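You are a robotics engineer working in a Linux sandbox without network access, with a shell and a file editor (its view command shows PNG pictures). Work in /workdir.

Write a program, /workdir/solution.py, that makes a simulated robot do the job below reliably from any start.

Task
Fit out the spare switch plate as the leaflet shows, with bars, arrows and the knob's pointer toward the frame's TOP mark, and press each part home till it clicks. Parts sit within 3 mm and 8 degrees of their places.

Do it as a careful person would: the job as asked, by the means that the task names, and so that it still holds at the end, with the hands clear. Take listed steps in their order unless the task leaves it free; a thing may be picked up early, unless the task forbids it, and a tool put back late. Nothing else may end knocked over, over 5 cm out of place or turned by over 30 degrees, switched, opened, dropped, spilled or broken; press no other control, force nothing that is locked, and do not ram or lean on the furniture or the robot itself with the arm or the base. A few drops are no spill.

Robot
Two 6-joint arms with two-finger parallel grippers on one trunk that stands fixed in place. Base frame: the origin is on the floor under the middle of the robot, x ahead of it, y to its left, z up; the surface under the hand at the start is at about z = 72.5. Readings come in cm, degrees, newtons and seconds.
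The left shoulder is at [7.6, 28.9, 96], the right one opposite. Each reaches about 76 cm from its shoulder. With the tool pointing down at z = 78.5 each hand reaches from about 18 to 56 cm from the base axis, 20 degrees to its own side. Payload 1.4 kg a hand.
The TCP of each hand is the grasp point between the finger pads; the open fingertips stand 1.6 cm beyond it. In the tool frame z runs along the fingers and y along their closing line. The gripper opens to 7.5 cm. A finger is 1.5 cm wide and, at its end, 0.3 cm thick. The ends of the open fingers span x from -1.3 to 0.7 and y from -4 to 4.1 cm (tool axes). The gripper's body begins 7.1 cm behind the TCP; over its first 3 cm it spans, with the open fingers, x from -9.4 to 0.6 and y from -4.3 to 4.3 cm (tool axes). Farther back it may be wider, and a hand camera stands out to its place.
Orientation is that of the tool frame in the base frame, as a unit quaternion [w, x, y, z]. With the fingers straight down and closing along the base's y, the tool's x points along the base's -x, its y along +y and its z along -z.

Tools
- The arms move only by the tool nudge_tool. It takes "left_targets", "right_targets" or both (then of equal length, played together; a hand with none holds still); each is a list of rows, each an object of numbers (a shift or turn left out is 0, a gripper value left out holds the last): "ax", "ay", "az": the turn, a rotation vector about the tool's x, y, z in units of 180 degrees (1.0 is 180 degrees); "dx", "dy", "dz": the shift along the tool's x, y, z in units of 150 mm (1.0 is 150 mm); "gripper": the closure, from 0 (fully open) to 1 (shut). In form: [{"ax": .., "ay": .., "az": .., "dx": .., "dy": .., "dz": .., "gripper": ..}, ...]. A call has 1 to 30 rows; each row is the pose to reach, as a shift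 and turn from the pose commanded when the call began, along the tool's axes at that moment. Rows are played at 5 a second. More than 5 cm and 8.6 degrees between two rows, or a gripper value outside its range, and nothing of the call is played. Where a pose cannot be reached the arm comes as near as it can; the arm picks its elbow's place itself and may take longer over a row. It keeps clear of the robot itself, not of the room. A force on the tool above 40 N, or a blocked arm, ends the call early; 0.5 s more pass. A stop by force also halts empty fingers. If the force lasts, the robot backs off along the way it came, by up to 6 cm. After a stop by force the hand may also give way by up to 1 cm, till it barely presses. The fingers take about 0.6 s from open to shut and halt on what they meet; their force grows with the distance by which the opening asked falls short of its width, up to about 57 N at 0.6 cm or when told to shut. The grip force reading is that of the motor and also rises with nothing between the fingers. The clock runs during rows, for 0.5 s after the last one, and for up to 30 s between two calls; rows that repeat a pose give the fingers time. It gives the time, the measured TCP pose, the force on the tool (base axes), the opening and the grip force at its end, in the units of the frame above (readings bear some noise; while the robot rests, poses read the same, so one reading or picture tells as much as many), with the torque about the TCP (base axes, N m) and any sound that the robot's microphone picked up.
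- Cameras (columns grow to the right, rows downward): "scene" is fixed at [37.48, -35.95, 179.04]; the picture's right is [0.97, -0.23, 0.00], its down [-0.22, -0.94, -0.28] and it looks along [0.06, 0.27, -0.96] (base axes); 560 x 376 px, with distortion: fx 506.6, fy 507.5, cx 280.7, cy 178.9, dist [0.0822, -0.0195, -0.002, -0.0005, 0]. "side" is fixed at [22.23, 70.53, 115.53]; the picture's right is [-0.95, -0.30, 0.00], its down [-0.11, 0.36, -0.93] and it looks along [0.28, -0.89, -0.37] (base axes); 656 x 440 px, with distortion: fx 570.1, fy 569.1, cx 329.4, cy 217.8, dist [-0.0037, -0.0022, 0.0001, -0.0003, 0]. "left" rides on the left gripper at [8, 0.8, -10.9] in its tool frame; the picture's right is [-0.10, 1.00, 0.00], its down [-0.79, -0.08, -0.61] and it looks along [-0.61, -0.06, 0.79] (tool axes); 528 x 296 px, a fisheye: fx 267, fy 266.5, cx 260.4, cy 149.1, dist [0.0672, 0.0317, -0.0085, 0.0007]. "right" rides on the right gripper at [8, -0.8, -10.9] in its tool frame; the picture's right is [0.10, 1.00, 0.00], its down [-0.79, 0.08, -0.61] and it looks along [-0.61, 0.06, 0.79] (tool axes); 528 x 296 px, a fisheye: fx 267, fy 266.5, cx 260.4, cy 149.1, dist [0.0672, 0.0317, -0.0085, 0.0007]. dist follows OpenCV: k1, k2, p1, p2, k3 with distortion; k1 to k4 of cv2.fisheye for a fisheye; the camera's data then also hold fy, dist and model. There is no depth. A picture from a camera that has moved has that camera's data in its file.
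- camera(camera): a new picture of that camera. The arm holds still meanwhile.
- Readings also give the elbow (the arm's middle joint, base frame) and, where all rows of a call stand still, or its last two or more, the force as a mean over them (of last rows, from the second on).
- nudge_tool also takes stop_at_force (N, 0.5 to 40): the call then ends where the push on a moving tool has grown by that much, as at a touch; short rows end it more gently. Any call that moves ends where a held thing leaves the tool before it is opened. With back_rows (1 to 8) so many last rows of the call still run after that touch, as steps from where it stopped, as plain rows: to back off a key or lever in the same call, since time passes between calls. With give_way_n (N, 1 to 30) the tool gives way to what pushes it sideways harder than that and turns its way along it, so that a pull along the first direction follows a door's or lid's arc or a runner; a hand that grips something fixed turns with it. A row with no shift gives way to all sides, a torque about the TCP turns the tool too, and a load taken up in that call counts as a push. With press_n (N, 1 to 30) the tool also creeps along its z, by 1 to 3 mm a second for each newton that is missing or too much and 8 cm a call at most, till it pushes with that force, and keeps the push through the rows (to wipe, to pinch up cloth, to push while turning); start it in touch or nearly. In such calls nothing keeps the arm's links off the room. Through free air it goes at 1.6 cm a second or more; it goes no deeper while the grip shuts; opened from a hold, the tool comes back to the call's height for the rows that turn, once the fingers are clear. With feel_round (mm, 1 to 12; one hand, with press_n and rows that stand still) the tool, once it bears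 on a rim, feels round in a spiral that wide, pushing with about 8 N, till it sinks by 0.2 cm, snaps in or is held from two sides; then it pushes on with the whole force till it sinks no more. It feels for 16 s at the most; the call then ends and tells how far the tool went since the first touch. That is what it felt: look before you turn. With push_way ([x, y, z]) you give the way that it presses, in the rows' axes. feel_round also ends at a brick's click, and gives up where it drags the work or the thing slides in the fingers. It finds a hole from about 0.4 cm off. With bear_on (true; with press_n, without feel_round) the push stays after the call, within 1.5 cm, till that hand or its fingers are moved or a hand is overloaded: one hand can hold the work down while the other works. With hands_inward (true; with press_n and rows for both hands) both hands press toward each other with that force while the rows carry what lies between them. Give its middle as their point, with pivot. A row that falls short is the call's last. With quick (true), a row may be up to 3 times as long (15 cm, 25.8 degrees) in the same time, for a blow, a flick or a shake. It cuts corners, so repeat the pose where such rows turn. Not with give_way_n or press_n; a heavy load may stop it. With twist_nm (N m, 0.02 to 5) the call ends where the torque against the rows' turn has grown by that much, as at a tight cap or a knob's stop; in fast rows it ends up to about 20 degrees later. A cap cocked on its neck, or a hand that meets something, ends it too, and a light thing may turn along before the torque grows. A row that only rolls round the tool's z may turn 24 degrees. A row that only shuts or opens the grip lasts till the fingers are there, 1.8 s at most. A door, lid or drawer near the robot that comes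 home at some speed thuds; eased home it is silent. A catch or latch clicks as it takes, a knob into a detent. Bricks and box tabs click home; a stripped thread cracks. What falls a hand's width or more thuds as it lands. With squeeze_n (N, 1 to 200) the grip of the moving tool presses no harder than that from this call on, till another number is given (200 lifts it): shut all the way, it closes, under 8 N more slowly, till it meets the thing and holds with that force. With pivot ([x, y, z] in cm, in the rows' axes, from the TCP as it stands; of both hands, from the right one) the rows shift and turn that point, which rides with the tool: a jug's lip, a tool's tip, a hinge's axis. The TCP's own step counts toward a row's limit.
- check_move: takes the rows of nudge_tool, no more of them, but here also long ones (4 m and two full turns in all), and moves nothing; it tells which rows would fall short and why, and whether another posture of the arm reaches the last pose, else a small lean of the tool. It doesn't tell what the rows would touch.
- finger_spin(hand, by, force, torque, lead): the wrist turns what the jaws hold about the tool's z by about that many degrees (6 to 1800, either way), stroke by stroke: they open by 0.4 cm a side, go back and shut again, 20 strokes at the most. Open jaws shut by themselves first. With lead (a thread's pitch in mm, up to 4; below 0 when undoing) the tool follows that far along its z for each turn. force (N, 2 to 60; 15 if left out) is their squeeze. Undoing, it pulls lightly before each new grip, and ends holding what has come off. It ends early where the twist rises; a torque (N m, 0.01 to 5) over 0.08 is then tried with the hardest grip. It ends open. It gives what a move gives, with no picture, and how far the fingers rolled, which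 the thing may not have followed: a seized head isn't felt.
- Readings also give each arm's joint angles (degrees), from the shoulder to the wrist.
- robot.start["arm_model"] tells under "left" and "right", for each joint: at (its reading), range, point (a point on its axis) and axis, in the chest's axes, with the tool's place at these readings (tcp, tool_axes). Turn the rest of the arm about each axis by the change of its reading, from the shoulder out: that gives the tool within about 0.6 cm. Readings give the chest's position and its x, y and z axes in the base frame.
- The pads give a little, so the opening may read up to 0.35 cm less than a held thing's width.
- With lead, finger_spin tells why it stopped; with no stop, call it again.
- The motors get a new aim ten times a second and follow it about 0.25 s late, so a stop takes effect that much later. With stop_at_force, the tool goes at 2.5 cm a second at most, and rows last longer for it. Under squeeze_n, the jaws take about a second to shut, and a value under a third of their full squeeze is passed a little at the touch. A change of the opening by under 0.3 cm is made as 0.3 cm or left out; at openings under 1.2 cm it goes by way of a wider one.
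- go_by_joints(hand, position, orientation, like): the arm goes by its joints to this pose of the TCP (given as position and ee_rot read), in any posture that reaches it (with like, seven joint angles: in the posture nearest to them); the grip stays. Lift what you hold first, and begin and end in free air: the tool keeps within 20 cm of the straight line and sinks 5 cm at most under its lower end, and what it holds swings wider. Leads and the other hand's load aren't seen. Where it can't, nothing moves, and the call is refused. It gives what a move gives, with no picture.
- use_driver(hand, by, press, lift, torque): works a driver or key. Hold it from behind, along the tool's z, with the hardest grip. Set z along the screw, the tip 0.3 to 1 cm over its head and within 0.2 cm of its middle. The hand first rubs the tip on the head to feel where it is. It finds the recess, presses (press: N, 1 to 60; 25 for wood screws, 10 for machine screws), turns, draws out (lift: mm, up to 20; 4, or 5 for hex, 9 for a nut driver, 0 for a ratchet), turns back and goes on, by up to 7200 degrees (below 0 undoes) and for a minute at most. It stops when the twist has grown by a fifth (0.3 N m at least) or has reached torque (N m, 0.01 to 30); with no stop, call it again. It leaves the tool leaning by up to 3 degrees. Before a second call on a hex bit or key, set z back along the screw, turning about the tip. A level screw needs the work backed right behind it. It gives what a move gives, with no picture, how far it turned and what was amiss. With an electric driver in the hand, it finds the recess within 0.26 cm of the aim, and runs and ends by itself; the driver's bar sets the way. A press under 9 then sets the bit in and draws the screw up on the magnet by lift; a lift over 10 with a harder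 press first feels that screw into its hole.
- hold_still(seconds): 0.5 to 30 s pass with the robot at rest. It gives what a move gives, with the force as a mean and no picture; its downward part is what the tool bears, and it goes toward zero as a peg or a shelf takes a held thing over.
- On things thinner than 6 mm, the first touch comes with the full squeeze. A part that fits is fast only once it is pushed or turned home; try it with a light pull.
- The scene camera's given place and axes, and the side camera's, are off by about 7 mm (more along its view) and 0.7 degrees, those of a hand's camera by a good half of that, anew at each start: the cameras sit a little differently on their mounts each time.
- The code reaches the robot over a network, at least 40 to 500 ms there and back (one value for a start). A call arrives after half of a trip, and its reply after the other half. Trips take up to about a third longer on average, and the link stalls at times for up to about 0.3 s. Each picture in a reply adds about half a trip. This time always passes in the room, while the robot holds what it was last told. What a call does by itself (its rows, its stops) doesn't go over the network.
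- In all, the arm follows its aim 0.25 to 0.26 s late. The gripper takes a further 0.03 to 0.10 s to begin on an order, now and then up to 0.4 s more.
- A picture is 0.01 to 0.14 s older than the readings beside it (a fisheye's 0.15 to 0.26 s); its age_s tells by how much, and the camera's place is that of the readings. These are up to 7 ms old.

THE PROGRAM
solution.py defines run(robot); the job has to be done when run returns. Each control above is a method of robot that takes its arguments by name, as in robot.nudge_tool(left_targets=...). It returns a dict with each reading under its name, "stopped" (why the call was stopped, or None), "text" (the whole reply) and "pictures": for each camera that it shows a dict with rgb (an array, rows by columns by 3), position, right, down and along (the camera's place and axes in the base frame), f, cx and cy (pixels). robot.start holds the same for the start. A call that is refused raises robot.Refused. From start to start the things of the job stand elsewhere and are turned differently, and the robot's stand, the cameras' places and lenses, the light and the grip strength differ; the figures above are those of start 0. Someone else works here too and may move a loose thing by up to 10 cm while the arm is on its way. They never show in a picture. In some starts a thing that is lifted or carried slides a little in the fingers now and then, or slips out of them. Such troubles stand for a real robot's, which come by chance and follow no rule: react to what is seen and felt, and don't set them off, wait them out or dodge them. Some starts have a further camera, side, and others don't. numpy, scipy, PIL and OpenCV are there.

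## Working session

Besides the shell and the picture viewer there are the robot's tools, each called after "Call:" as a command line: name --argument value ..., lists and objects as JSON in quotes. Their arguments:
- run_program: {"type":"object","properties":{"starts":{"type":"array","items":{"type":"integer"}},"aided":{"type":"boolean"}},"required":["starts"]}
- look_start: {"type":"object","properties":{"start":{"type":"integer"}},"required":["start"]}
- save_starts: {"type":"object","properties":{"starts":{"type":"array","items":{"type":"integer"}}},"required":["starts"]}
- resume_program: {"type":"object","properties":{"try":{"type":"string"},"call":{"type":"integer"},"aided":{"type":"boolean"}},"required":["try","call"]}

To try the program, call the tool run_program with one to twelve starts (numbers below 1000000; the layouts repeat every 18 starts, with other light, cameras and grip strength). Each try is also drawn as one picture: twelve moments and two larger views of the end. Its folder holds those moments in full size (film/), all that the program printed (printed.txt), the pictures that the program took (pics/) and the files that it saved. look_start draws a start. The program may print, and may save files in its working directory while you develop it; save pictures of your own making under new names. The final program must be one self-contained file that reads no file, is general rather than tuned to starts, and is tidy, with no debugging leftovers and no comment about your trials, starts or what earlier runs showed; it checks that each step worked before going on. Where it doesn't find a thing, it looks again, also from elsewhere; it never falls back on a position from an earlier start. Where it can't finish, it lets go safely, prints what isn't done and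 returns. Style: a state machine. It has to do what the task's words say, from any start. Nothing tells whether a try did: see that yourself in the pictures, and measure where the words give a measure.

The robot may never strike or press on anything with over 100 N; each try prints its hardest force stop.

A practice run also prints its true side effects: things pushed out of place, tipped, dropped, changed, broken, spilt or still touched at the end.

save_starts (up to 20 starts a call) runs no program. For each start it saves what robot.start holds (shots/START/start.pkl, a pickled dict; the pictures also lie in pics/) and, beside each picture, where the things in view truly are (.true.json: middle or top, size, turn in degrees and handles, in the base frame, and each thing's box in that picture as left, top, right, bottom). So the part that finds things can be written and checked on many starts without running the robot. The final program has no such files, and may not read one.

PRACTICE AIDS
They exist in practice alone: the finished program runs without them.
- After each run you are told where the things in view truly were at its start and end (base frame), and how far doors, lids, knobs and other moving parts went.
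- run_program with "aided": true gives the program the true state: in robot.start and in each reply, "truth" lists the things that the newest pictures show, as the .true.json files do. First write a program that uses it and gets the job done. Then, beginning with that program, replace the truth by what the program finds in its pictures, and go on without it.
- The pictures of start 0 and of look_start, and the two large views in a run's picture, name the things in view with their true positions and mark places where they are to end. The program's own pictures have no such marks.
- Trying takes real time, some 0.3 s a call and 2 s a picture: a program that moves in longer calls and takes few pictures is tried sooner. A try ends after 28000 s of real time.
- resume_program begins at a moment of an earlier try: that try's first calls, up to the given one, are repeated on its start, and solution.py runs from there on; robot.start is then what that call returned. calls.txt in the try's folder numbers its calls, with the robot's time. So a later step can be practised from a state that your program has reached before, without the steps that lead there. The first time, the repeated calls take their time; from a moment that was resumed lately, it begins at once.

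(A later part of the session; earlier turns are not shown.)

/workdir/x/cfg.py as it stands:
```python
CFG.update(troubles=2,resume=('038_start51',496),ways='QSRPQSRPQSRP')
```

```bash
cd /workdir; ls; wc -l src/*; cat go.sh build.sh
```

```text
__pycache__
base0.py
build.sh
cam8.pkl
camposes.pkl
colstat.py
dev.py
devfit.py
e1.py
e2.py
ed.py
f1.py
f2.py
f3.py
finger.npy
fit_fingers.py
gb.pkl
gb.py
geo.py
go.sh
kin_test.py
ks.py
lag.py
lag2.py
layouts.pkl
leaf.py
mkframes.py
mo.py
mont.py
mont2.py
mounts.pkl
o1.txt
o2.txt
off.py
pics
pm.py
pr.py
runs
scenecam.pkl
sh.py
shots
show.py
sm.py
solution.py
src
start0
t1.py
t10.py
t11.py
t12.py
t13.py
t14.py
t15.py
t16.py
t17.py
t18.py
t19.py
t2.py
t20.py
t21.py
t22.py
t23.py
t24.py
t25.py
t26.py
t27.py
t28.py
t29.py
t3.py
t30.py
t31.py
t32.py
t33.py
t34.py
t35.py
t36.py
t37.py
t38.py
t39.py
t4.py
t40.py
t41.py
t42.py
t43.py
t44.py
t5.py
t6.py
t7.py
t8.py
t9.py
tp.py
tq.py
v
x
   224 src/p1.py
   125 src/p1b.py
   241 src/p2.py
   101 src/p3.py
   213 src/p4.py
   176 src/p5.py
   261 src/p5b.py
   297 src/p6.py
   349 src/p7.py
  1987 total
#!/bin/bash
# go.sh "python dict items for CFG"
cd /workdir; echo "CFG.update($1)" > x/cfg.py; ./build.sh x/rec.py x/cfg.py; date
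#!/bin/bash
# build.sh [extra files]: solution.py = src/p*.py + extras
cd /workdir; cat $(ls src/p*.py | LC_ALL=C sort) "$@" > solution.py; python3 -m py_compile solution.py && wc -l solution.py
```

```bash
cd /workdir; cat src/p5b*
```

```text
# ---------------------------------------------------------------- grips and plans

def thinned(points, cell):
    return points[np.unique((points / cell).round(), axis=0, return_index=True)[1]]


class Relief:
    """The heights of the things on the table, on a fine grid."""
    CORNER, CELL, SIZE = np.array([10.0, -70.0]), 0.1, np.array([760, 1400])
    TIPS = np.vstack([FINGER.corners, thinned(FINGER.edge[FINGER.edge[:, 2] > -2.5], 0.7), thinned(FINGER.edge[FINGER.edge[:, 2] < -2.5], 2)])
    BULK = np.vstack([HAND.corners, thinned(np.vstack([HAND.edge, HAND.spots]), 2.5)])
    BULK = BULK[BULK[:, 2] > -15]

    def __init__(self, bodies):
        self.heights, self.maps = np.full(self.SIZE, TABLE, np.float32), {}
        for corners in sorted((xf(T, corners) for shape, T in bodies for corners, _ in shape.solids), key=lambda c: c[:, 2].max()):
            cells = ((corners[:, :2] - self.CORNER) / self.CELL).round().astype(np.int32)
            cv2.fillConvexPoly(self.heights, cv2.convexHull(cells[:, ::-1].copy()), corners[:, 2].max())

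    def under(self, points, margin):
        """The greatest height within a margin round each point."""
        if margin not in self.maps:
            self.maps[margin] = cv2.dilate(self.heights, np.ones((2 * round(margin / self.CELL) + 1,) * 2, np.uint8))
        i, j = np.moveaxis(np.clip((points[..., :2] - self.CORNER) / self.CELL + 0.5, 0, self.SIZE - 1).astype(int), -1, 0)
        return self.maps[margin][i, j]

    def gap(self, points, margin):
        return (points[..., 2] - self.under(points, margin)).min(-1)

    def tool_gap(self, tools, openings, margin, extra=1.0):
        """How far the gripper could sink from each of these poses. Its body keeps a wider margin than the fingers."""
        gaps = [self.gap(xf(tools, self.BULK), margin + extra)]
        for s in (1, -1):
            finger = tools.copy()
            finger[:, :3, 3] += tools[:, :3, 1] * np.reshape(openings, (-1, 1)) * s / 2
            gaps.append(self.gap(xf(finger, self.TIPS * (1, s, 1)), margin))
        return np.min(gaps, axis=0)

    def free_spots(self, count=3):
        """Places near the robot with room round them, the best first."""
        room = cv2.distanceTransform((self.heights < TABLE + 0.2).astype(np.uint8), cv2.DIST_L2, 3) * self.CELL
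        spots = np.mgrid[29:47:1.0, -36:37:1.0].reshape(2, -1).T
        worth = np.minimum(room[tuple(((spots - self.CORNER) / self.CELL).astype(int).T)], 9)
        worth -= 0.1 * np.abs(spots[:, 1]) + 0.15 * np.abs(spots[:, 0] - 35)
        chosen = []
        for _ in range(count):
            chosen.append(spots[worth.argmax()])
            worth[np.linalg.norm(spots - chosen[-1], axis=1) < 12] = -np.inf
        return np.c_[chosen, np.full(count, TABLE)]


Handle = collections.namedtuple('Handle', 'closing width points bites cost')
Pick = collections.namedtuple('Pick', 'hand tool grip width')
X, Y, Z = np.eye(3)
RIM = (BODY + FACE) / 2
ROLLS = np.arange(-180, 180, 7.5)
SIDES = (1, -1)


def round_handles(width, z, bites, cost):
    return [Handle(turn('z', angle)[:3, 0], width, [(0, 0, z)], bites, cost) for angle in range(0, 180, 15)]


def rail_handle(side, lean):
    """A pinch of the cover's long rail so shallow that the inner finger stays above the modules."""
    closing = np.array([0, side * np.cos(np.radians(lean)), -np.sin(np.radians(lean))])
    width = closing @ (0, side * 2.12, -0.6)
    return Handle(closing, width, [(x, side * 2.33, 0.6) + closing * width / 2 for x in (-3.5, -1.2, 0, 1.2, 3.5)],
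                  (0.35 + 0.005 * lean,), 0.03 * abs(lean - 10))


def across(z, bite, cost, offsets=(0,)):
    return Handle(Z, z, [(x, y, z / 2) for x in (-0.25, 0.25) for y in offsets], (bite,), cost)


NARROW = [Handle(Y, 4.47, [(x, 0, RIM) for x in (-0.35, 0, 0.35)], (0.5, 0.9), 0), Handle(X, 2.16, [(0, 0, RIM)], (0.8,), 0.3),
          Handle(Y, 3.76, [(0, 0, 0.7)], (0.7,), 0.5), Handle(Y, 3.76, [(x, 0, 0.4) for x in (-0.4, 0.4)], (0.3,), 2.5)]
WIDE = [Handle(Y, 4.47, [(x, 0, RIM) for x in (-1, 0, 1)], (0.8,), 0), Handle(X, 4.41, [(0, y, RIM) for y in (-1, 0, 1)], (0.8,), 0.1),
        Handle(Y, 3.76, [(0, 0, 0.7)], (0.7,), 0.5), Handle(X, 4.02, [(0, 0, 0.7)], (0.7,), 0.5)]
HANDLES = {
    'socket': WIDE, 'regulator': WIDE,
    'switch': NARROW + [across(BOSS, 0.6, 0.5), across(BOSS, 0.3, 2.5, (-1.2, 1.2))],
    'blank': NARROW + [across(FACE, 0.6, 0.5), across(FACE, 0.3, 2.5, (-1.2, 1.2))],
    'cover': [rail_handle(side, lean) for side in (1, -1) for lean in (0, 8, 16, 24, 32)],
    'rocker': [Handle(Y, 4.4, [(0, 0, 0.5)], (0.15, 0.3), 0), Handle(X, 2.1, [(0, y, 0.5) for y in (-1.3, 0, 1.3)], (0.15, 0.3), 0.5)],
    'guard': [Handle(Y, 0.52, [(0, 0, 1.55)], (0.2, 0.4), 0)] + round_handles(4.0, 0.8, (0.45,), 1.0),
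    'knob': round_handles(2.36, 0.9, (0.45,), 0) + round_handles(2.36, 1.15, (0.25,), 2) + [across(1.48, 0.7, 0.5)],
}


class Grips:
    """Ways to hold a thing: tool poses in its axes, with widths and costs. Along a row they roll about the closing line."""

    def __init__(self, poses, widths, costs):
        self.poses = np.array(poses)
        self.widths, self.costs = [np.broadcast_to(np.reshape(values, (len(poses), -1)), self.poses.shape[:2]) for values in (widths, costs)]


@functools.lru_cache(None)
def grips_of(name):
    shape, rows = SHAPES[name], []
    for closing, width, points, bites, cost in HANDLES[kind(name)]:
        for point, bite, sign in itertools.product(points, bites, (1, -1)):
            poses = pose(align(Y, sign * closing), point) @ turn('y', ROLLS) @ shift(-0.05, 0, bite - TIP)
            skin = np.vstack([Relief.BULK] + [(Relief.TIPS + (0, width / 2 + 0.1, 0)) * (1, s, 1) for s in (1, -1)])
            clear = shape.depth(xf(poses, skin).reshape(-1, 3)).reshape(len(poses), -1).min(1) > 0
            off_centre = np.linalg.norm(np.subtract(point, np.mean(points, axis=0)))
            rows.append((poses, width, np.where(clear, cost + 0.2 * off_centre + 0.5 * (max(bites) - bite), np.inf)))
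    return Grips(*zip(*rows))


def leaning(costs):
    """Costs of setting down, where a thing may be let go at a slant from which it falls onto its foot."""
    return np.min([np.roll(costs, k, axis=-1) + 0.3 * k * k for k in range(-2, 3)], axis=0)


def pitch_of(tools):
    """By how many degrees the camera's side of the tool hangs down; the more, the flatter its view."""
    return np.degrees(np.arcsin(np.clip(-tools[..., 2, 0], 0, 1)))


class Plan:
    """The cheapest way of a part to its seat, by way of set-downs on the table where it needs them.

    It shuns the hands and tool poses with which a step has failed.
    """
    MOVE, LAST_RESORT, PLAY = 3.0, 25.0, 1.3

    def __init__(self, rig, name, things, shunned):
        self.rig, self.name, self.shape, self.grips, self.shunned = rig, name, SHAPES[name], grips_of(name), shunned
        self.around = Relief([(SHAPES[other], T) for other, T in things.items() if other != name])
        self.raised = Relief([(SHAPES[other], shift(z=0.3) @ T) for other, T in things.items() if other != name])
        self.bare, self.seat = Relief([]), seat_of(name, things)
        rests = (self.shape.rests[:, None] @ self.shape.twins).reshape(-1, 4, 4)
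        rests = rests[np.sort(np.unique(rests[:, 2].round(2) + 0.0, axis=0, return_index=True)[1])][:1 if name == 'cover' else None]
        yaws = turn('z', np.arange(0, 360, 30))
        stops = (pose(p=self.around.free_spots())[:, None, None] @ yaws[:, None] @ rests).reshape(-1, 4, 4)
        self.stops = stops[self.around.gap(xf(stops, self.shape.edge), 1.0) > -0.1]
        seating = self.MOVE + self.seating(self.grips).min((1, 2))
        self.onward = seating
        efforts = self.efforts(self.stops, self.grips, self.around)
        setting = leaning(efforts)
        for _ in range(3):
            self.to_go = (efforts + self.grips.costs + self.onward[:, None]).min((0, 2, 3))
            self.onward = np.minimum(seating, self.MOVE + (setting + self.to_go[:, None, None]).min(1, initial=np.inf))
        if name == 'cover' and 'rest' in things:
            self.stops = np.concatenate([self.stops, things['rest'] @ shift(z=SUPPORTS['rest']) @ self.shape.twins])
            self.to_go = np.r_[self.to_go, self.LAST_RESORT, self.LAST_RESORT]
        self.everything = Relief([(SHAPES[other], T) for other, T in things.items()])

    def efforts(self, places, grips, relief, play=PLAY, margin=0.3, least=0.12):
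        """For each hand, place of the part and grip: what it costs to be there, infinite where the hand cannot."""
        if len(places) * grips.widths.size > 50000:
            return np.concatenate([self.efforts(half, grips, relief, play, margin, least) for half in np.array_split(places, 2)], 1)
        tools = places[:, None, None] @ grips.poses
        costs = np.full((len(SHOULDERS),) + tools.shape[:3], np.inf)
        index = np.argwhere((tools[..., 2, 2] < -0.55) & np.isfinite(grips.costs))
        tools, widths = tools[tuple(index.T)], grips.widths[tuple(index.T[1:])]
        q = np.array([self.rig.joints(hand, tools) for hand in SHOULDERS])
        keep = (leeway(q).max(0) > 3) & clear_of_stand(tools)
        index, tools, q = index[keep], tools[keep], q[:, keep]
        gap, slack = relief.tool_gap(tools, np.minimum(widths[keep] + play, 7.5), margin), leeway(q)
        cost = (np.degrees(np.arccos(np.minimum(-tools[:, 2, 2], 1))) / 35) ** 2 + (pitch_of(tools) / 40) ** 2 + 3 * np.maximum(0.45 - gap, 0)
        cost = cost + np.maximum(14 - slack, 0) ** 2 / 60 + np.maximum(40 - q[..., 2], 0) ** 2 / 18
        for hand, tool in self.shunned:
            distance, alike = np.linalg.norm((tools - tool)[:, :3, 3], axis=1), (tools * tool)[:, :3, :3].sum((1, 2)) > 2.9
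            cost[list(SHOULDERS).index(hand)] += 0.5 * (distance < 8) + 1.5 * (alike & (distance < 4))
        costs[(slice(None), *index.T)] = np.where((slack > 3) & (gap > least), cost, np.inf)
        return costs

    def seating(self, grips, least=0.02):
        """The costs of seating the part, for each hand, side that it comes from, turn that leaves it alike, and grip."""
        fit, twins, small = FITS[self.name], self.shape.twins, self.name in CAPS
        entries = [self.seat @ shift(z=-1.5 if small else -1.0) @ way_in(self.name, side)[0] @ twins for side in SIDES]
        costs = np.stack([self.efforts(entry, grips, self.around, 0, 0, least) for entry in entries], 1)
        costs += self.efforts(self.seat @ shift(z=fit.low) @ twins, grips, self.around, 0.4, 0, least)[:, None]
        tools = twins[:, None, None] @ grips.poses
        costs += (np.maximum(pitch_of(tools) - 18, 0) / (5 if small else 14)) ** 2
        if self.name == 'cover':
            costs = np.where(np.multiply.outer(SIDES, (tools @ shift(z=TIP))[..., 1, 3]) < 0, costs, np.inf)
        return costs

    def first_grip(self, T):
        """The best Pick of the part where it lies, or None. It may meet the part askew, for the fingers turn it as they shut."""
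        swivels = np.outer([0, 1, -1, 2, -2], [0, 0, 0, 0, 0, 0.2])
        stretches = RANDOM.normal(size=(300, 6)) * [0.15, 0.15, 0.15, 0.05, 0.05, 0.25]
        pivot = shift(*xf(T, self.shape.centre))
        for twists in (swivels, stretches):
            places = pivot @ twist(twists) @ inv(pivot) @ T
            costs = self.efforts(places, self.grips, self.everything) + self.grips.costs + self.onward[:, None]
            costs += np.linalg.norm(twists * [4, 4, 4, 20, 20, 10], axis=1)[:, None, None] * max(1, self.shape.radius / 5)
            h, k, m, a = np.unravel_index(costs.argmin(), costs.shape)
            if np.isfinite(costs.min()):
                return Pick(list(SHOULDERS)[h], places[k] @ self.grips.poses[m, a], self.grips.poses[m, a], self.grips.widths[m, a])

    def hooks(self, hand, T):
        """Poses of the shut fingers behind an edge or a step of the part, the directions in which they can draw it, and their costs."""
        corners, middle = xf(T, self.shape.corners), xf(T, self.shape.centre)
        heading, tilt, roll, beyond = RANDOM.uniform((-40, -20, -115, -2.5), (40, 62, 115, 1.6), (200000, 4)).T
        heading += np.degrees(np.arctan2(*(middle - SHOULDERS[hand])[1::-1]))
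        aside = RANDOM.normal(0, 70, len(heading))
        ways = -turn('z', heading + aside)[:, :3, 0]
        tips = middle - ways * (((middle - corners) @ ways.T).max(0) + beyond)[:, None]
        tools = pose(p=tips) @ turn('z', heading) @ turn('y', -tilt) @ DOWN @ turn('z', roll) @ shift(z=-TIP)
        near = np.flatnonzero(leeway(self.rig.joints(hand, tools)) > 0)[:12000]
        tools, ways, costs = tools[near], ways[near], (tilt[near] / 45) ** 2 + np.abs(aside[near]) / 20
        alone, floor = Relief([(self.shape, T)]), tools[:, 2, 3] + TIP * tools[:, 2, 2] - TABLE
        gaps = [alone.tool_gap(pose(p=ways * ahead) @ tools, 0, 0, 0.5) for ahead in (0, 0.3, 1.5)]
        room = self.bare.tool_gap(tools, 0, 0, 0) - 0.2
        tools[:, 2, 3] -= np.minimum(gaps[0], room)
        depth, slack = np.minimum(gaps[1], room) - gaps[2], leeway(self.rig.joints(hand, tools))
        costs += 1.5 / np.clip(depth, 0.1, 1) + np.maximum(12 - slack, 0) ** 2 / 30
        good = (depth > 0.18) & (slack > 2) & (floor - room < 1.2)
        good[good] = self.may_sink(tools[good])
        return tools[good], ways[good], costs[good]

    def may_sink(self, tools):
        """Whether the shut gripper, should it slip off the part, comes down on the table and on nothing else."""
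        return self.raised.tool_gap(tools, 0, 0.3, 0.3) > np.minimum(self.bare.tool_gap(tools, 0, 0, 0), 1.8) - 0.01

    def drag(self, T):
        """The hand whose shut fingers can hook the part and draw it to a better place, their first pose, and the shift; or None."""
        outline, middle = xf(T, thinned(self.shape.edge, 0.3)), xf(T, self.shape.centre)
        shifts = np.array([turn('z', angle)[:3, 0] * length for angle in range(0, 360, 10) for length in (3, 5, 8, 12, 17, 24)])
        steps = np.linspace(0, 1, 17)[:, None, None] * shifts
        free = (self.around.gap(outline + steps[3:, :, None], 0.4) > -0.1).all(0) & (middle[0] + shifts[:, 0] < max(middle[0] + 0.1, 60))
        if not free.any():
            return None
        shifts, steps, best = shifts[free], steps[:, free], (np.inf, None)
        taking = [self.efforts(pose(p=shifts) @ about(middle, rot(angle * UP)) @ T, self.grips, self.around) for angle in (0, 0.5, 1)]
        taking = np.minimum((taking + self.grips.costs + self.onward[:, None]).min((1, 3, 4)), 30).mean(0)
        for hand, shoulder in SHOULDERS.items():
            tools, ways, costs = self.hooks(hand, T)
            skews = np.degrees(np.arccos(np.clip(ways @ unit(shifts).T, -1, 1)))
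            costs = np.where(skews < 25, costs[:, None] + (skews / 15) ** 2, np.inf)
            costs += taking + 0.3 * np.linalg.norm(shifts, axis=1) + 0.15 * np.linalg.norm(middle + shifts - shoulder, axis=1)
            for k in np.argsort(costs.min(0, initial=np.inf)):
                tried = np.array([j for j in np.argsort(costs[:, k])[:200] if costs[j, k] < best[0]], int)
                poses = pose(p=steps[:, k, None]) @ tools[tried]
                safe = self.may_sink(poses.reshape(-1, 4, 4)).reshape(poses.shape[:2])
                for j in tried[(safe & clear_of_stand(poses) & (leeway(self.rig.joints(hand, poses)) > 2)).all(0)][:1]:
                    best = costs[j, k], (hand, tools[j], shifts[k])
        return best[1]

    def destination(self, hand, grip, width, bonus):
        """The poses that take the part in this grip into its seat, which has a bonus; or else its one pose on the table; or none."""
        h, rolls, fit = list(SHOULDERS).index(hand), np.arange(-2, 3), FITS[self.name]
        seating = self.seating(Grips([[grip]], width, 0), fit.low - fit.caught)[h, :, :, 0, 0]
        rolled = grip @ shift(z=TIP - 0.6) @ turn('y', 7.5 * rolls) @ shift(z=0.6 - TIP)
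        setting = self.efforts(self.stops, Grips([rolled], width, 0), self.around, least=-0.4)[h, :, 0]
        setting += 0.3 * rolls ** 2 + np.minimum(self.to_go, 50)[:, None]
        if seating.min() - bonus < setting.min(initial=np.inf):
            side, twin = np.unravel_index(seating.argmin(), seating.shape)
            return self.seat @ way_in(self.name, SIDES[side]) @ self.shape.twins[twin]
        if np.isfinite(setting.min(initial=np.inf)):
            k, a = np.unravel_index(setting.argmin(), setting.shape)
            T = self.stops[k] @ rolled[a] @ inv(grip)
            return [shift(z=self.shape.bottom(self.stops[k]) - self.shape.bottom(T)) @ T]
        return []
```

```bash
cd /workdir; cat src/p7*
```

```text
# ---------------------------------------------------------------- the job

class Job:
    """The state machine. Each state is a method that gives the next one."""
    PATIENCE = 20

    def __init__(self, robot):
        self.bench = Bench(robot)
        self.rig, self.things = self.bench.rig, self.bench.things
        self.name = self.arm = self.plan = self.way = None
        self.counts, self.shunned, self.silent = collections.Counter(), [], []
        self.troubles = Trouble, robot.Refused, np.linalg.LinAlgError

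    def run(self, state):
        while state:
            self.counts[state.__name__] += 1
            try:
                state = state() if self.counts[state.__name__] <= self.PATIENCE else self.finish()
            except self.troubles as trouble:
                print(f'{self.name or "setting up"}: {trouble}')
                state = self.recover

    def find_all(self, parking):
        for arm in self.bench.arms.values():
            self.bench.park(arm, parking)
        view = self.bench.scene_view()
        self.bench.recheck(view)
        locate(view, self.things, WORK_AREA, self.name is not None, self.bench.refuted)
        return view

    def lies_on_table(self):
        return SHAPES[self.name].bottom(self.things[self.name]) < TABLE + 0.4

    def approach(self, tool):
        """Hovers over a pose at the part and looks again. Gives that pose as corrected, or None if the part has been moved."""
        before = self.things[self.name]
        self.bench.travel(self.arm, self.rig.joints(self.arm.hand, shift(z=4.5) @ tool), 7.5)
        self.arm.settle(self.arm.aimed, np.inf)
        if self.bench.observe(self.arm, self.name, False) and np.less(apart(before, self.things[self.name]), (1.0, 8)).all():
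            return self.things[self.name] @ inv(before) @ tool
        return None

    def let_go(self, play):
        arm, name, T, width = self.bench.held
        arm.relax()
        self.things[name], self.bench.held = arm.tool @ T, None
        arm.grip(max(width + play, 1.3))
        arm.line(shift(z=4.5) @ arm.aimed, step=1.2)

    def set_out(self, may_seat):
        """Takes the held part to above its seat, or else to above a place on the table."""
        arm, _, T, width = self.bench.held
        bonus = 2 + 3 * max(self.counts['set_down'] - 2, 0) if may_seat else -np.inf
        self.way = self.plan.destination(arm.hand, inv(T), width, bonus)
        if not len(self.way):
            raise Trouble('it can be put down nowhere')
        self.bench.travel(arm, self.rig.joints(arm.hand, shift(z=2.0) @ self.way[0] @ inv(T)))

    def hover(self, T):
        """Steers the held part to a pose above its seat. Tells whether both were seen there."""
        self.bench.watch(self.arm)
        self.arm.settle(T @ inv(self.bench.held.T))
        return self.bench.watch(self.arm)

    def offset(self):
        """Where the held part is seen to be, from its seat."""
        self.bench.watch(self.arm)
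        LOG.append(('seen', off_seat(self.name, self.things, self.arm.tool @ self.bench.held.T) * [1, 1, 1, 57.3, 57.3, 57.3], self.arm.reply[self.arm.hand + '_contact_force']))
        return off_seat(self.name, self.things, self.arm.tool @ self.bench.held.T)[:3]

    def misplaced(self):
        """Whether the part, as last seen, is beside its seat or askew in it."""
        off = off_seat(self.name, self.things, self.things[self.name])
        tilt, yaw, height = np.degrees(np.hypot(*off[3:5])), np.degrees(abs(off[5])), max(off[2], 0)
        highest = 0.47 if self.name == 'cover' else FITS[self.name].caught + 0.3
        return np.hypot(*off[:2]) > 0.3 + 0.1 * height or tilt > 7 + 5 * height or yaw > 6 or height > highest

    # the states

    def calibrate(self):
        """Finds the things, and learns the errors of both arms from the frame."""
        bench = self.bench
        for arm in bench.arms.values():
            bench.measure_mount(arm)
        view = self.find_all(1 - self.counts['calibrate'] % 2)
        if 'frame' not in self.things:
            raise Trouble('the frame is not to be seen')
        bench.level_scene(view)
        for hand, arm in bench.arms.items():
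            side = np.sign(SHOULDERS[hand][1])
            if sum(bench.sight_frame(arm, side * heading, steep) for heading, steep in ((-80, 50), (-20, 60), (30, 70), (-40, 35))) < 2:
                del self.things['frame']
                raise Trouble(f'the {hand} camera does not find the frame')
        return self.choose

    def choose(self):
        """Takes the leaflet's next part."""
        self.name = next((name for name in LEAFLET if name not in self.bench.seated), None)
        self.counts, self.shunned, self.bench.refuted = collections.Counter(), [], []
        return self.survey if self.name else self.finish

    def survey(self):
        """Looks over the table, and searches for whatever is no longer where it was."""
        self.bench.recheck(self.bench.scene_view())
        if set(THINGS) - set(self.things):
            self.find_all(0)
        if self.name not in self.things:
            self.find_all(1)
        return self.look if self.name in self.things else self.sweep

    def sweep(self):
        """Searches the table with the hand cameras, and last the part's seat if it has been there."""
        bench = self.bench
        for y, x in [(y, x) for k, y in enumerate(range(-45, 46, 18)) for x in (28, 48, 68)[::(-1) ** k]]:
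            arm, q = bench.viewpoint(np.array([x, y, TABLE]), bench.arms.values(), 27.0)
            bench.travel(arm, q, 7.5)
            locate(bench.hand_view(arm), self.things, (x - 12, x + 12, y - 11, y + 11), True, bench.refuted)
            if self.name in self.things:
                return self.look
        bench.refuted = []
        if not self.counts['insert']:
            raise Trouble('it is not to be found')
        self.things[self.name] = seat_of(self.name, self.things)
        return self.check

    def look(self):
        """Measures the part from close by."""
        steepness = (75, 60, 45)[self.counts['survey'] % 3]
        arm, q = self.bench.viewpoint(self.bench.middle(self.name), self.bench.arms.values(), steepness=steepness)
        self.bench.travel(arm, q, 7.5)
        if self.bench.observe(arm, self.name, True):
            return self.grasp
        return self.sweep if self.counts['survey'] % 3 == 0 else self.survey

    def grasp(self):
        """Takes the part in the grip that leads best to its seat."""
        bench, name = self.bench, self.name
        self.plan = Plan(self.rig, name, self.things, self.shunned)
        pick = self.plan.first_grip(self.things[name])
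        if (pick is None or self.counts['misses'] > 2) and name != 'cover' and self.lies_on_table():
            return self.fetch
        if pick is None:
            raise Trouble('no hand can take it')
        arm = self.arm = bench.arms[pick.hand]
        LOG.append(('pick', pick.hand, pick.width, self.rig.joints(pick.hand, pick.tool), xf(pick.grip, (0, 0, TIP)), pick.grip[:3, 2]))
        self.shunned.append((pick.hand, pick.tool))
        self.counts['misses'] += 1
        tool = self.approach(pick.tool)
        if tool is None:
            return self.look if name in self.things else self.survey
        arm.grip(pick.width + Plan.PLAY + 0.3)
        arm.settle(tool, 0.2 if name in CAPS else 0.35)
        if kind(name) in ('cover', 'rocker'):
            bench.align_with(arm, name)
            if apart(tool, arm.tool)[0] > 0.2:
                arm.settle(tool, 0.2)
        miss = (inv(arm.tool) @ tool)[:3, 3]
        if np.linalg.norm(miss) > 0.6:
            raise Trouble('the fingers do not get round it')
        arm.grip(pick.width - 0.8 if pick.width > 2 else 0)
        LOG.append(('gripped', miss, arm.opening))
        if not -0.45 < arm.opening - pick.width < 0.3:
            arm.grip(max(arm.opening, pick.width) + Plan.PLAY)
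            raise Trouble('the fingers did not shut on it as they should')
        arm.grip(0)
        del self.things[name]
        for each in bench.arms.values():
            each.clicks = 0
        bench.held = Held(arm, name, pose(p=miss * (1, 0, 1)) @ inv(pick.grip), arm.opening)
        arm.line(shift(z=4.5) @ arm.aimed, step=1.0)
        self.shunned.pop()
        self.counts['misses'] = self.counts['with this grip'] = 0
        return self.carry

    def fetch(self):
        """Draws a part that cannot be taken where it lies to a better place."""
        drag, self.counts['misses'] = self.plan.drag(self.things[self.name]), 0
        if drag is None:
            raise Trouble('no hand can reach it')
        hand, tool, way = drag
        arm = self.arm = self.bench.arms[hand]
        LOG.append(('drag', hand, self.rig.joints(hand, tool), way))
        tool = self.approach(tool)
        if tool is not None:
            arm.grip(0)
            arm.settle(shift(z=1.2) @ tool)
            arm.line(shift(z=-0.8) @ tool, step=0.5)
            postures = paced(hand, arm.straight(tool, pose(p=way) @ tool), 0.7, 3)
            aims = [pushing(hand, q, TIP * UP, -3 * UP) for q in postures]
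            arm.play(np.vstack([np.linspace(arm.aim, aims[0], 6), aims]), lag=np.inf)
            LOG.append(('dragged', (arm.tool - tool)[:3, 3], arm.reply[hand + '_contact_force']))
            self.things[self.name] = shift(*(arm.tool - tool)[:2, 3]) @ self.things[self.name]
            arm.line(shift(z=4.5) @ arm.tool, step=1.0)
        return self.look if self.name in self.things else self.survey

    def carry(self):
        """Sees how the part sits in the fingers, and takes it to its seat or to where it is to be gripped anew."""
        self.counts['with this grip'] += 1
        self.set_out(self.bench.measure_held() is not None and self.counts['with this grip'] <= 5)
        if (self.bench.measure_held() or 0) > 0.4:
            return self.carry
        return self.set_down if len(self.way) == 1 else self.gauge if self.name in CAPS else self.insert

    def set_down(self):
        """Puts the part down."""
        tool, shape = self.way[0] @ inv(self.bench.held.T), SHAPES[self.name]
        self.arm.line(shift(z=0.8) @ tool, step=1.0)
        self.arm.line(shift(z=-0.6) @ tool, step=0.4)
        self.let_go(Plan.PLAY)
        self.things[self.name] = at_rest(shape, self.things[self.name], self.things)
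        self.shunned += [(self.arm.hand, tool)] * (not self.lies_on_table())
        return self.look

    def gauge(self):
        """Rests a small part on the rim of its seat, to feel how far from the camera it sits in the fingers."""
        bench, arm, level = self.bench, self.arm, pose(self.way[-1, :3, :3], self.way[0, :3, 3])
        if not self.hover(level):
            return self.carry
        arm.line(shift(z=-2.5) @ level @ inv(bench.held.T), step=0.4)
        error = self.offset()[2] - FITS[self.name].rim
        sight = bench.held.T[:3, 3] - self.rig.errors(arm.hand)[2][:3, 3]
        bench.held = bench.held._replace(T=pose(p=-sight * np.clip(error, -0.5, 0.5) / (arm.tool[2, :3] @ sight)) @ bench.held.T)
        arm.line(level @ inv(bench.held.T), self.way[0] @ inv(bench.held.T), step=1.0)
        return self.insert

    def insert(self):
        """Steers the part over its seat, and slides it in."""
        bench, arm = self.bench, self.arm
        if not self.hover(self.way[0]):
            return self.carry
        LOG.append(('hover', between(self.way[0], arm.tool @ bench.held.T) * [1, 1, 1, 57.3, 57.3, 57.3]))
        tools, seat = self.way[1:] @ inv(bench.held.T), seat_of(self.name, self.things)
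        if self.name == 'cover':
            side = np.array([1, np.sign((inv(seat) @ self.way[0])[1, 3]), 1])
            tools = [arm.overdone(tool, xf(seat, side * (3, 2.5, 0)), seat[:3, :3] @ (side * force)) for tool, force in zip(tools, COVER_WAY[1:, 5:])]
        arm.line(tools[0], step=0.35)
        LOG.append(('on', off_seat(self.name, self.things, arm.tool @ bench.held.T) * [1, 1, 1, 57.3, 57.3, 57.3], arm.reply[arm.hand + '_contact_force']))
        arm.line(*tools[1:], step=0.35 if len(tools) < 5 else 0.7, lag=4.0)
        x, y, z = self.offset()
        if z < FITS[self.name].caught and np.hypot(x, y) < (1.6 if self.name == 'cover' else 0.7):
            self.let_go(0.6)
            self.counts['presses'] = 0
            return self.check if arm.clicks else self.press
        self.shunned.append((arm.hand, self.way[-1] @ inv(bench.held.T)))
        self.plan = Plan(self.rig, self.name, self.things, self.shunned)
        arm.line(shift(z=2.5) @ arm.tool, step=0.8)
        return self.carry

    def press(self):
        """Presses the part home with the fingertips; the long cover at one place after another."""
        bench, name, fit = self.bench, self.name, FITS[self.name]
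        self.counts['presses'] += 1
        along = (6, 0, -6)[self.counts['presses'] % 3] * (name == 'cover')
        arm, tool, touch = bench.fingertips(name, (along, 0, fit.face), fit.opening, fit.skew)
        self.arm = arm
        LOG.append(('tips', arm.hand, self.rig.joints(arm.hand, tool)))
        bench.travel(arm, self.rig.joints(arm.hand, shift(z=4.0) @ tool), max(fit.opening, 4.5))
        if not (bench.inspect(arm, name) or self.counts['check']) or self.misplaced():
            return self.check
        arm.grip(fit.opening)
        arm.line(shift(z=-0.3) @ tool, step=0.8)
        arm.press(touch, PRESS)
        arm.line(shift(z=4.0) @ tool, step=1.2)
        return self.check

    def nudge(self):
        """Pushes a cover that lies on the modules from its lower side, till it bears on them and drops."""
        bench, seat = self.bench, seat_of('cover', self.things)
        lie = inv(seat) @ self.things['cover']
        lean = lie[:2, 3] + (7.5, 2.5) * lie[:2, 2]
        axis = np.abs(lean).argmax()
        outward = np.sign(lean[axis]) * np.eye(3)[axis]
        edge, gap = outward * SHAPES['cover'].high - 0.8 * UP, 2.0 + abs(lie[axis, 3])
        arm, tool, _ = bench.fingertips('cover', edge + gap * outward, 0, 90)
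        self.arm, self.counts['presses'], inward = arm, 0, -seat[:3, :3] @ outward
        LOG.append(('nudge', arm.hand, lean, outward, self.rig.joints(arm.hand, tool)))
        bench.travel(arm, self.rig.joints(arm.hand, shift(z=4.0) @ tool), 0)
        arm.settle(tool, 0.5)
        arm.line(arm.overdone(pose(p=(gap - 0.5) * inward) @ tool, xf(seat, edge), 3 * inward), step=0.35, lag=4.0)
        LOG.append(('nudged', (inv(seat) @ arm.tool - inv(seat) @ tool)[:3, 3], gap, arm.reply[arm.hand + '_contact_force']))
        arm.line(tool, shift(z=4.0) @ tool, step=1.0)
        self.things['cover'] = pose(p=abs(lie[axis, 3]) * inward) @ self.things['cover']
        return self.check

    def check(self):
        """Sees whether the part has clicked and sits in its place."""
        bench, name = self.bench, self.name
        self.arm.grip(7.5)
        seen = bench.inspect(self.arm, name)
        for steepness in (80, 50):
            if not seen or self.misplaced():
                self.arm, q = bench.viewpoint(bench.middle(name), bench.arms.values(), 17.0, steepness=steepness)
                bench.travel(self.arm, q, 7.5)
                seen |= bench.inspect(self.arm, name)
        if not seen:
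            del self.things[name]
            return self.survey
        off, presses = off_seat(name, self.things, self.things[name]), self.counts['presses']
        slidable = name == 'cover' and np.hypot(*off[:2]) < 2.5 and self.counts['nudge'] < 6 * self.counts['insert']
        if self.misplaced():
            return self.nudge if slidable else self.grasp
        clicked = any(arm.clicks for arm in bench.arms.values())
        if off[2] < 0.25 + 0.05 * presses * clicked and (clicked or presses > 5):
            self.things[name] = seat_of(name, self.things)
            bench.seated.append(name)
            self.silent += [name] * (not clicked)
            return self.choose
        perched = off[2] > 0.3 and not clicked and presses > 0
        return self.nudge if perched and slidable else self.grasp if perched and presses % 3 == 0 else self.press

    def recover(self):
        """Gets clear after a step that failed."""
        bench = self.bench
        if bench.held:
            bench.held.arm.grip(0)
            if bench.held.arm.opening < 0.2:
                bench.held = None
        for arm in bench.arms.values():
            if arm.tool[2, 3] < TABLE + 9:
                arm.line(shift(z=4.0) @ arm.aimed, step=1.0)
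        if bench.held or not self.name:
            return self.carry if bench.held else self.calibrate
        at_seat = self.name in self.things and not self.misplaced()
        return self.check if at_seat else self.survey

    def finish(self):
        """Puts down whatever is held, takes the hands clear, and tells what is not done."""
        with contextlib.suppress(*self.troubles):
            if self.bench.held:
                self.set_out(False)
                self.set_down()
        for arm in self.bench.arms.values():
            with contextlib.suppress(*self.troubles):
                arm.grip(7.5)
                self.bench.park(arm)
        left = [name for name in LEAFLET if name not in self.bench.seated]
        if self.silent:
            print('In place, but not heard to click: ' + ', '.join(self.silent))
        if left:
            print('Not fitted: ' + ', '.join(left))
        if not left + self.silent:
            print('The switch plate is fitted out.')


def run(robot):
    job = Job(robot)
    job.run(job.calibrate)
```

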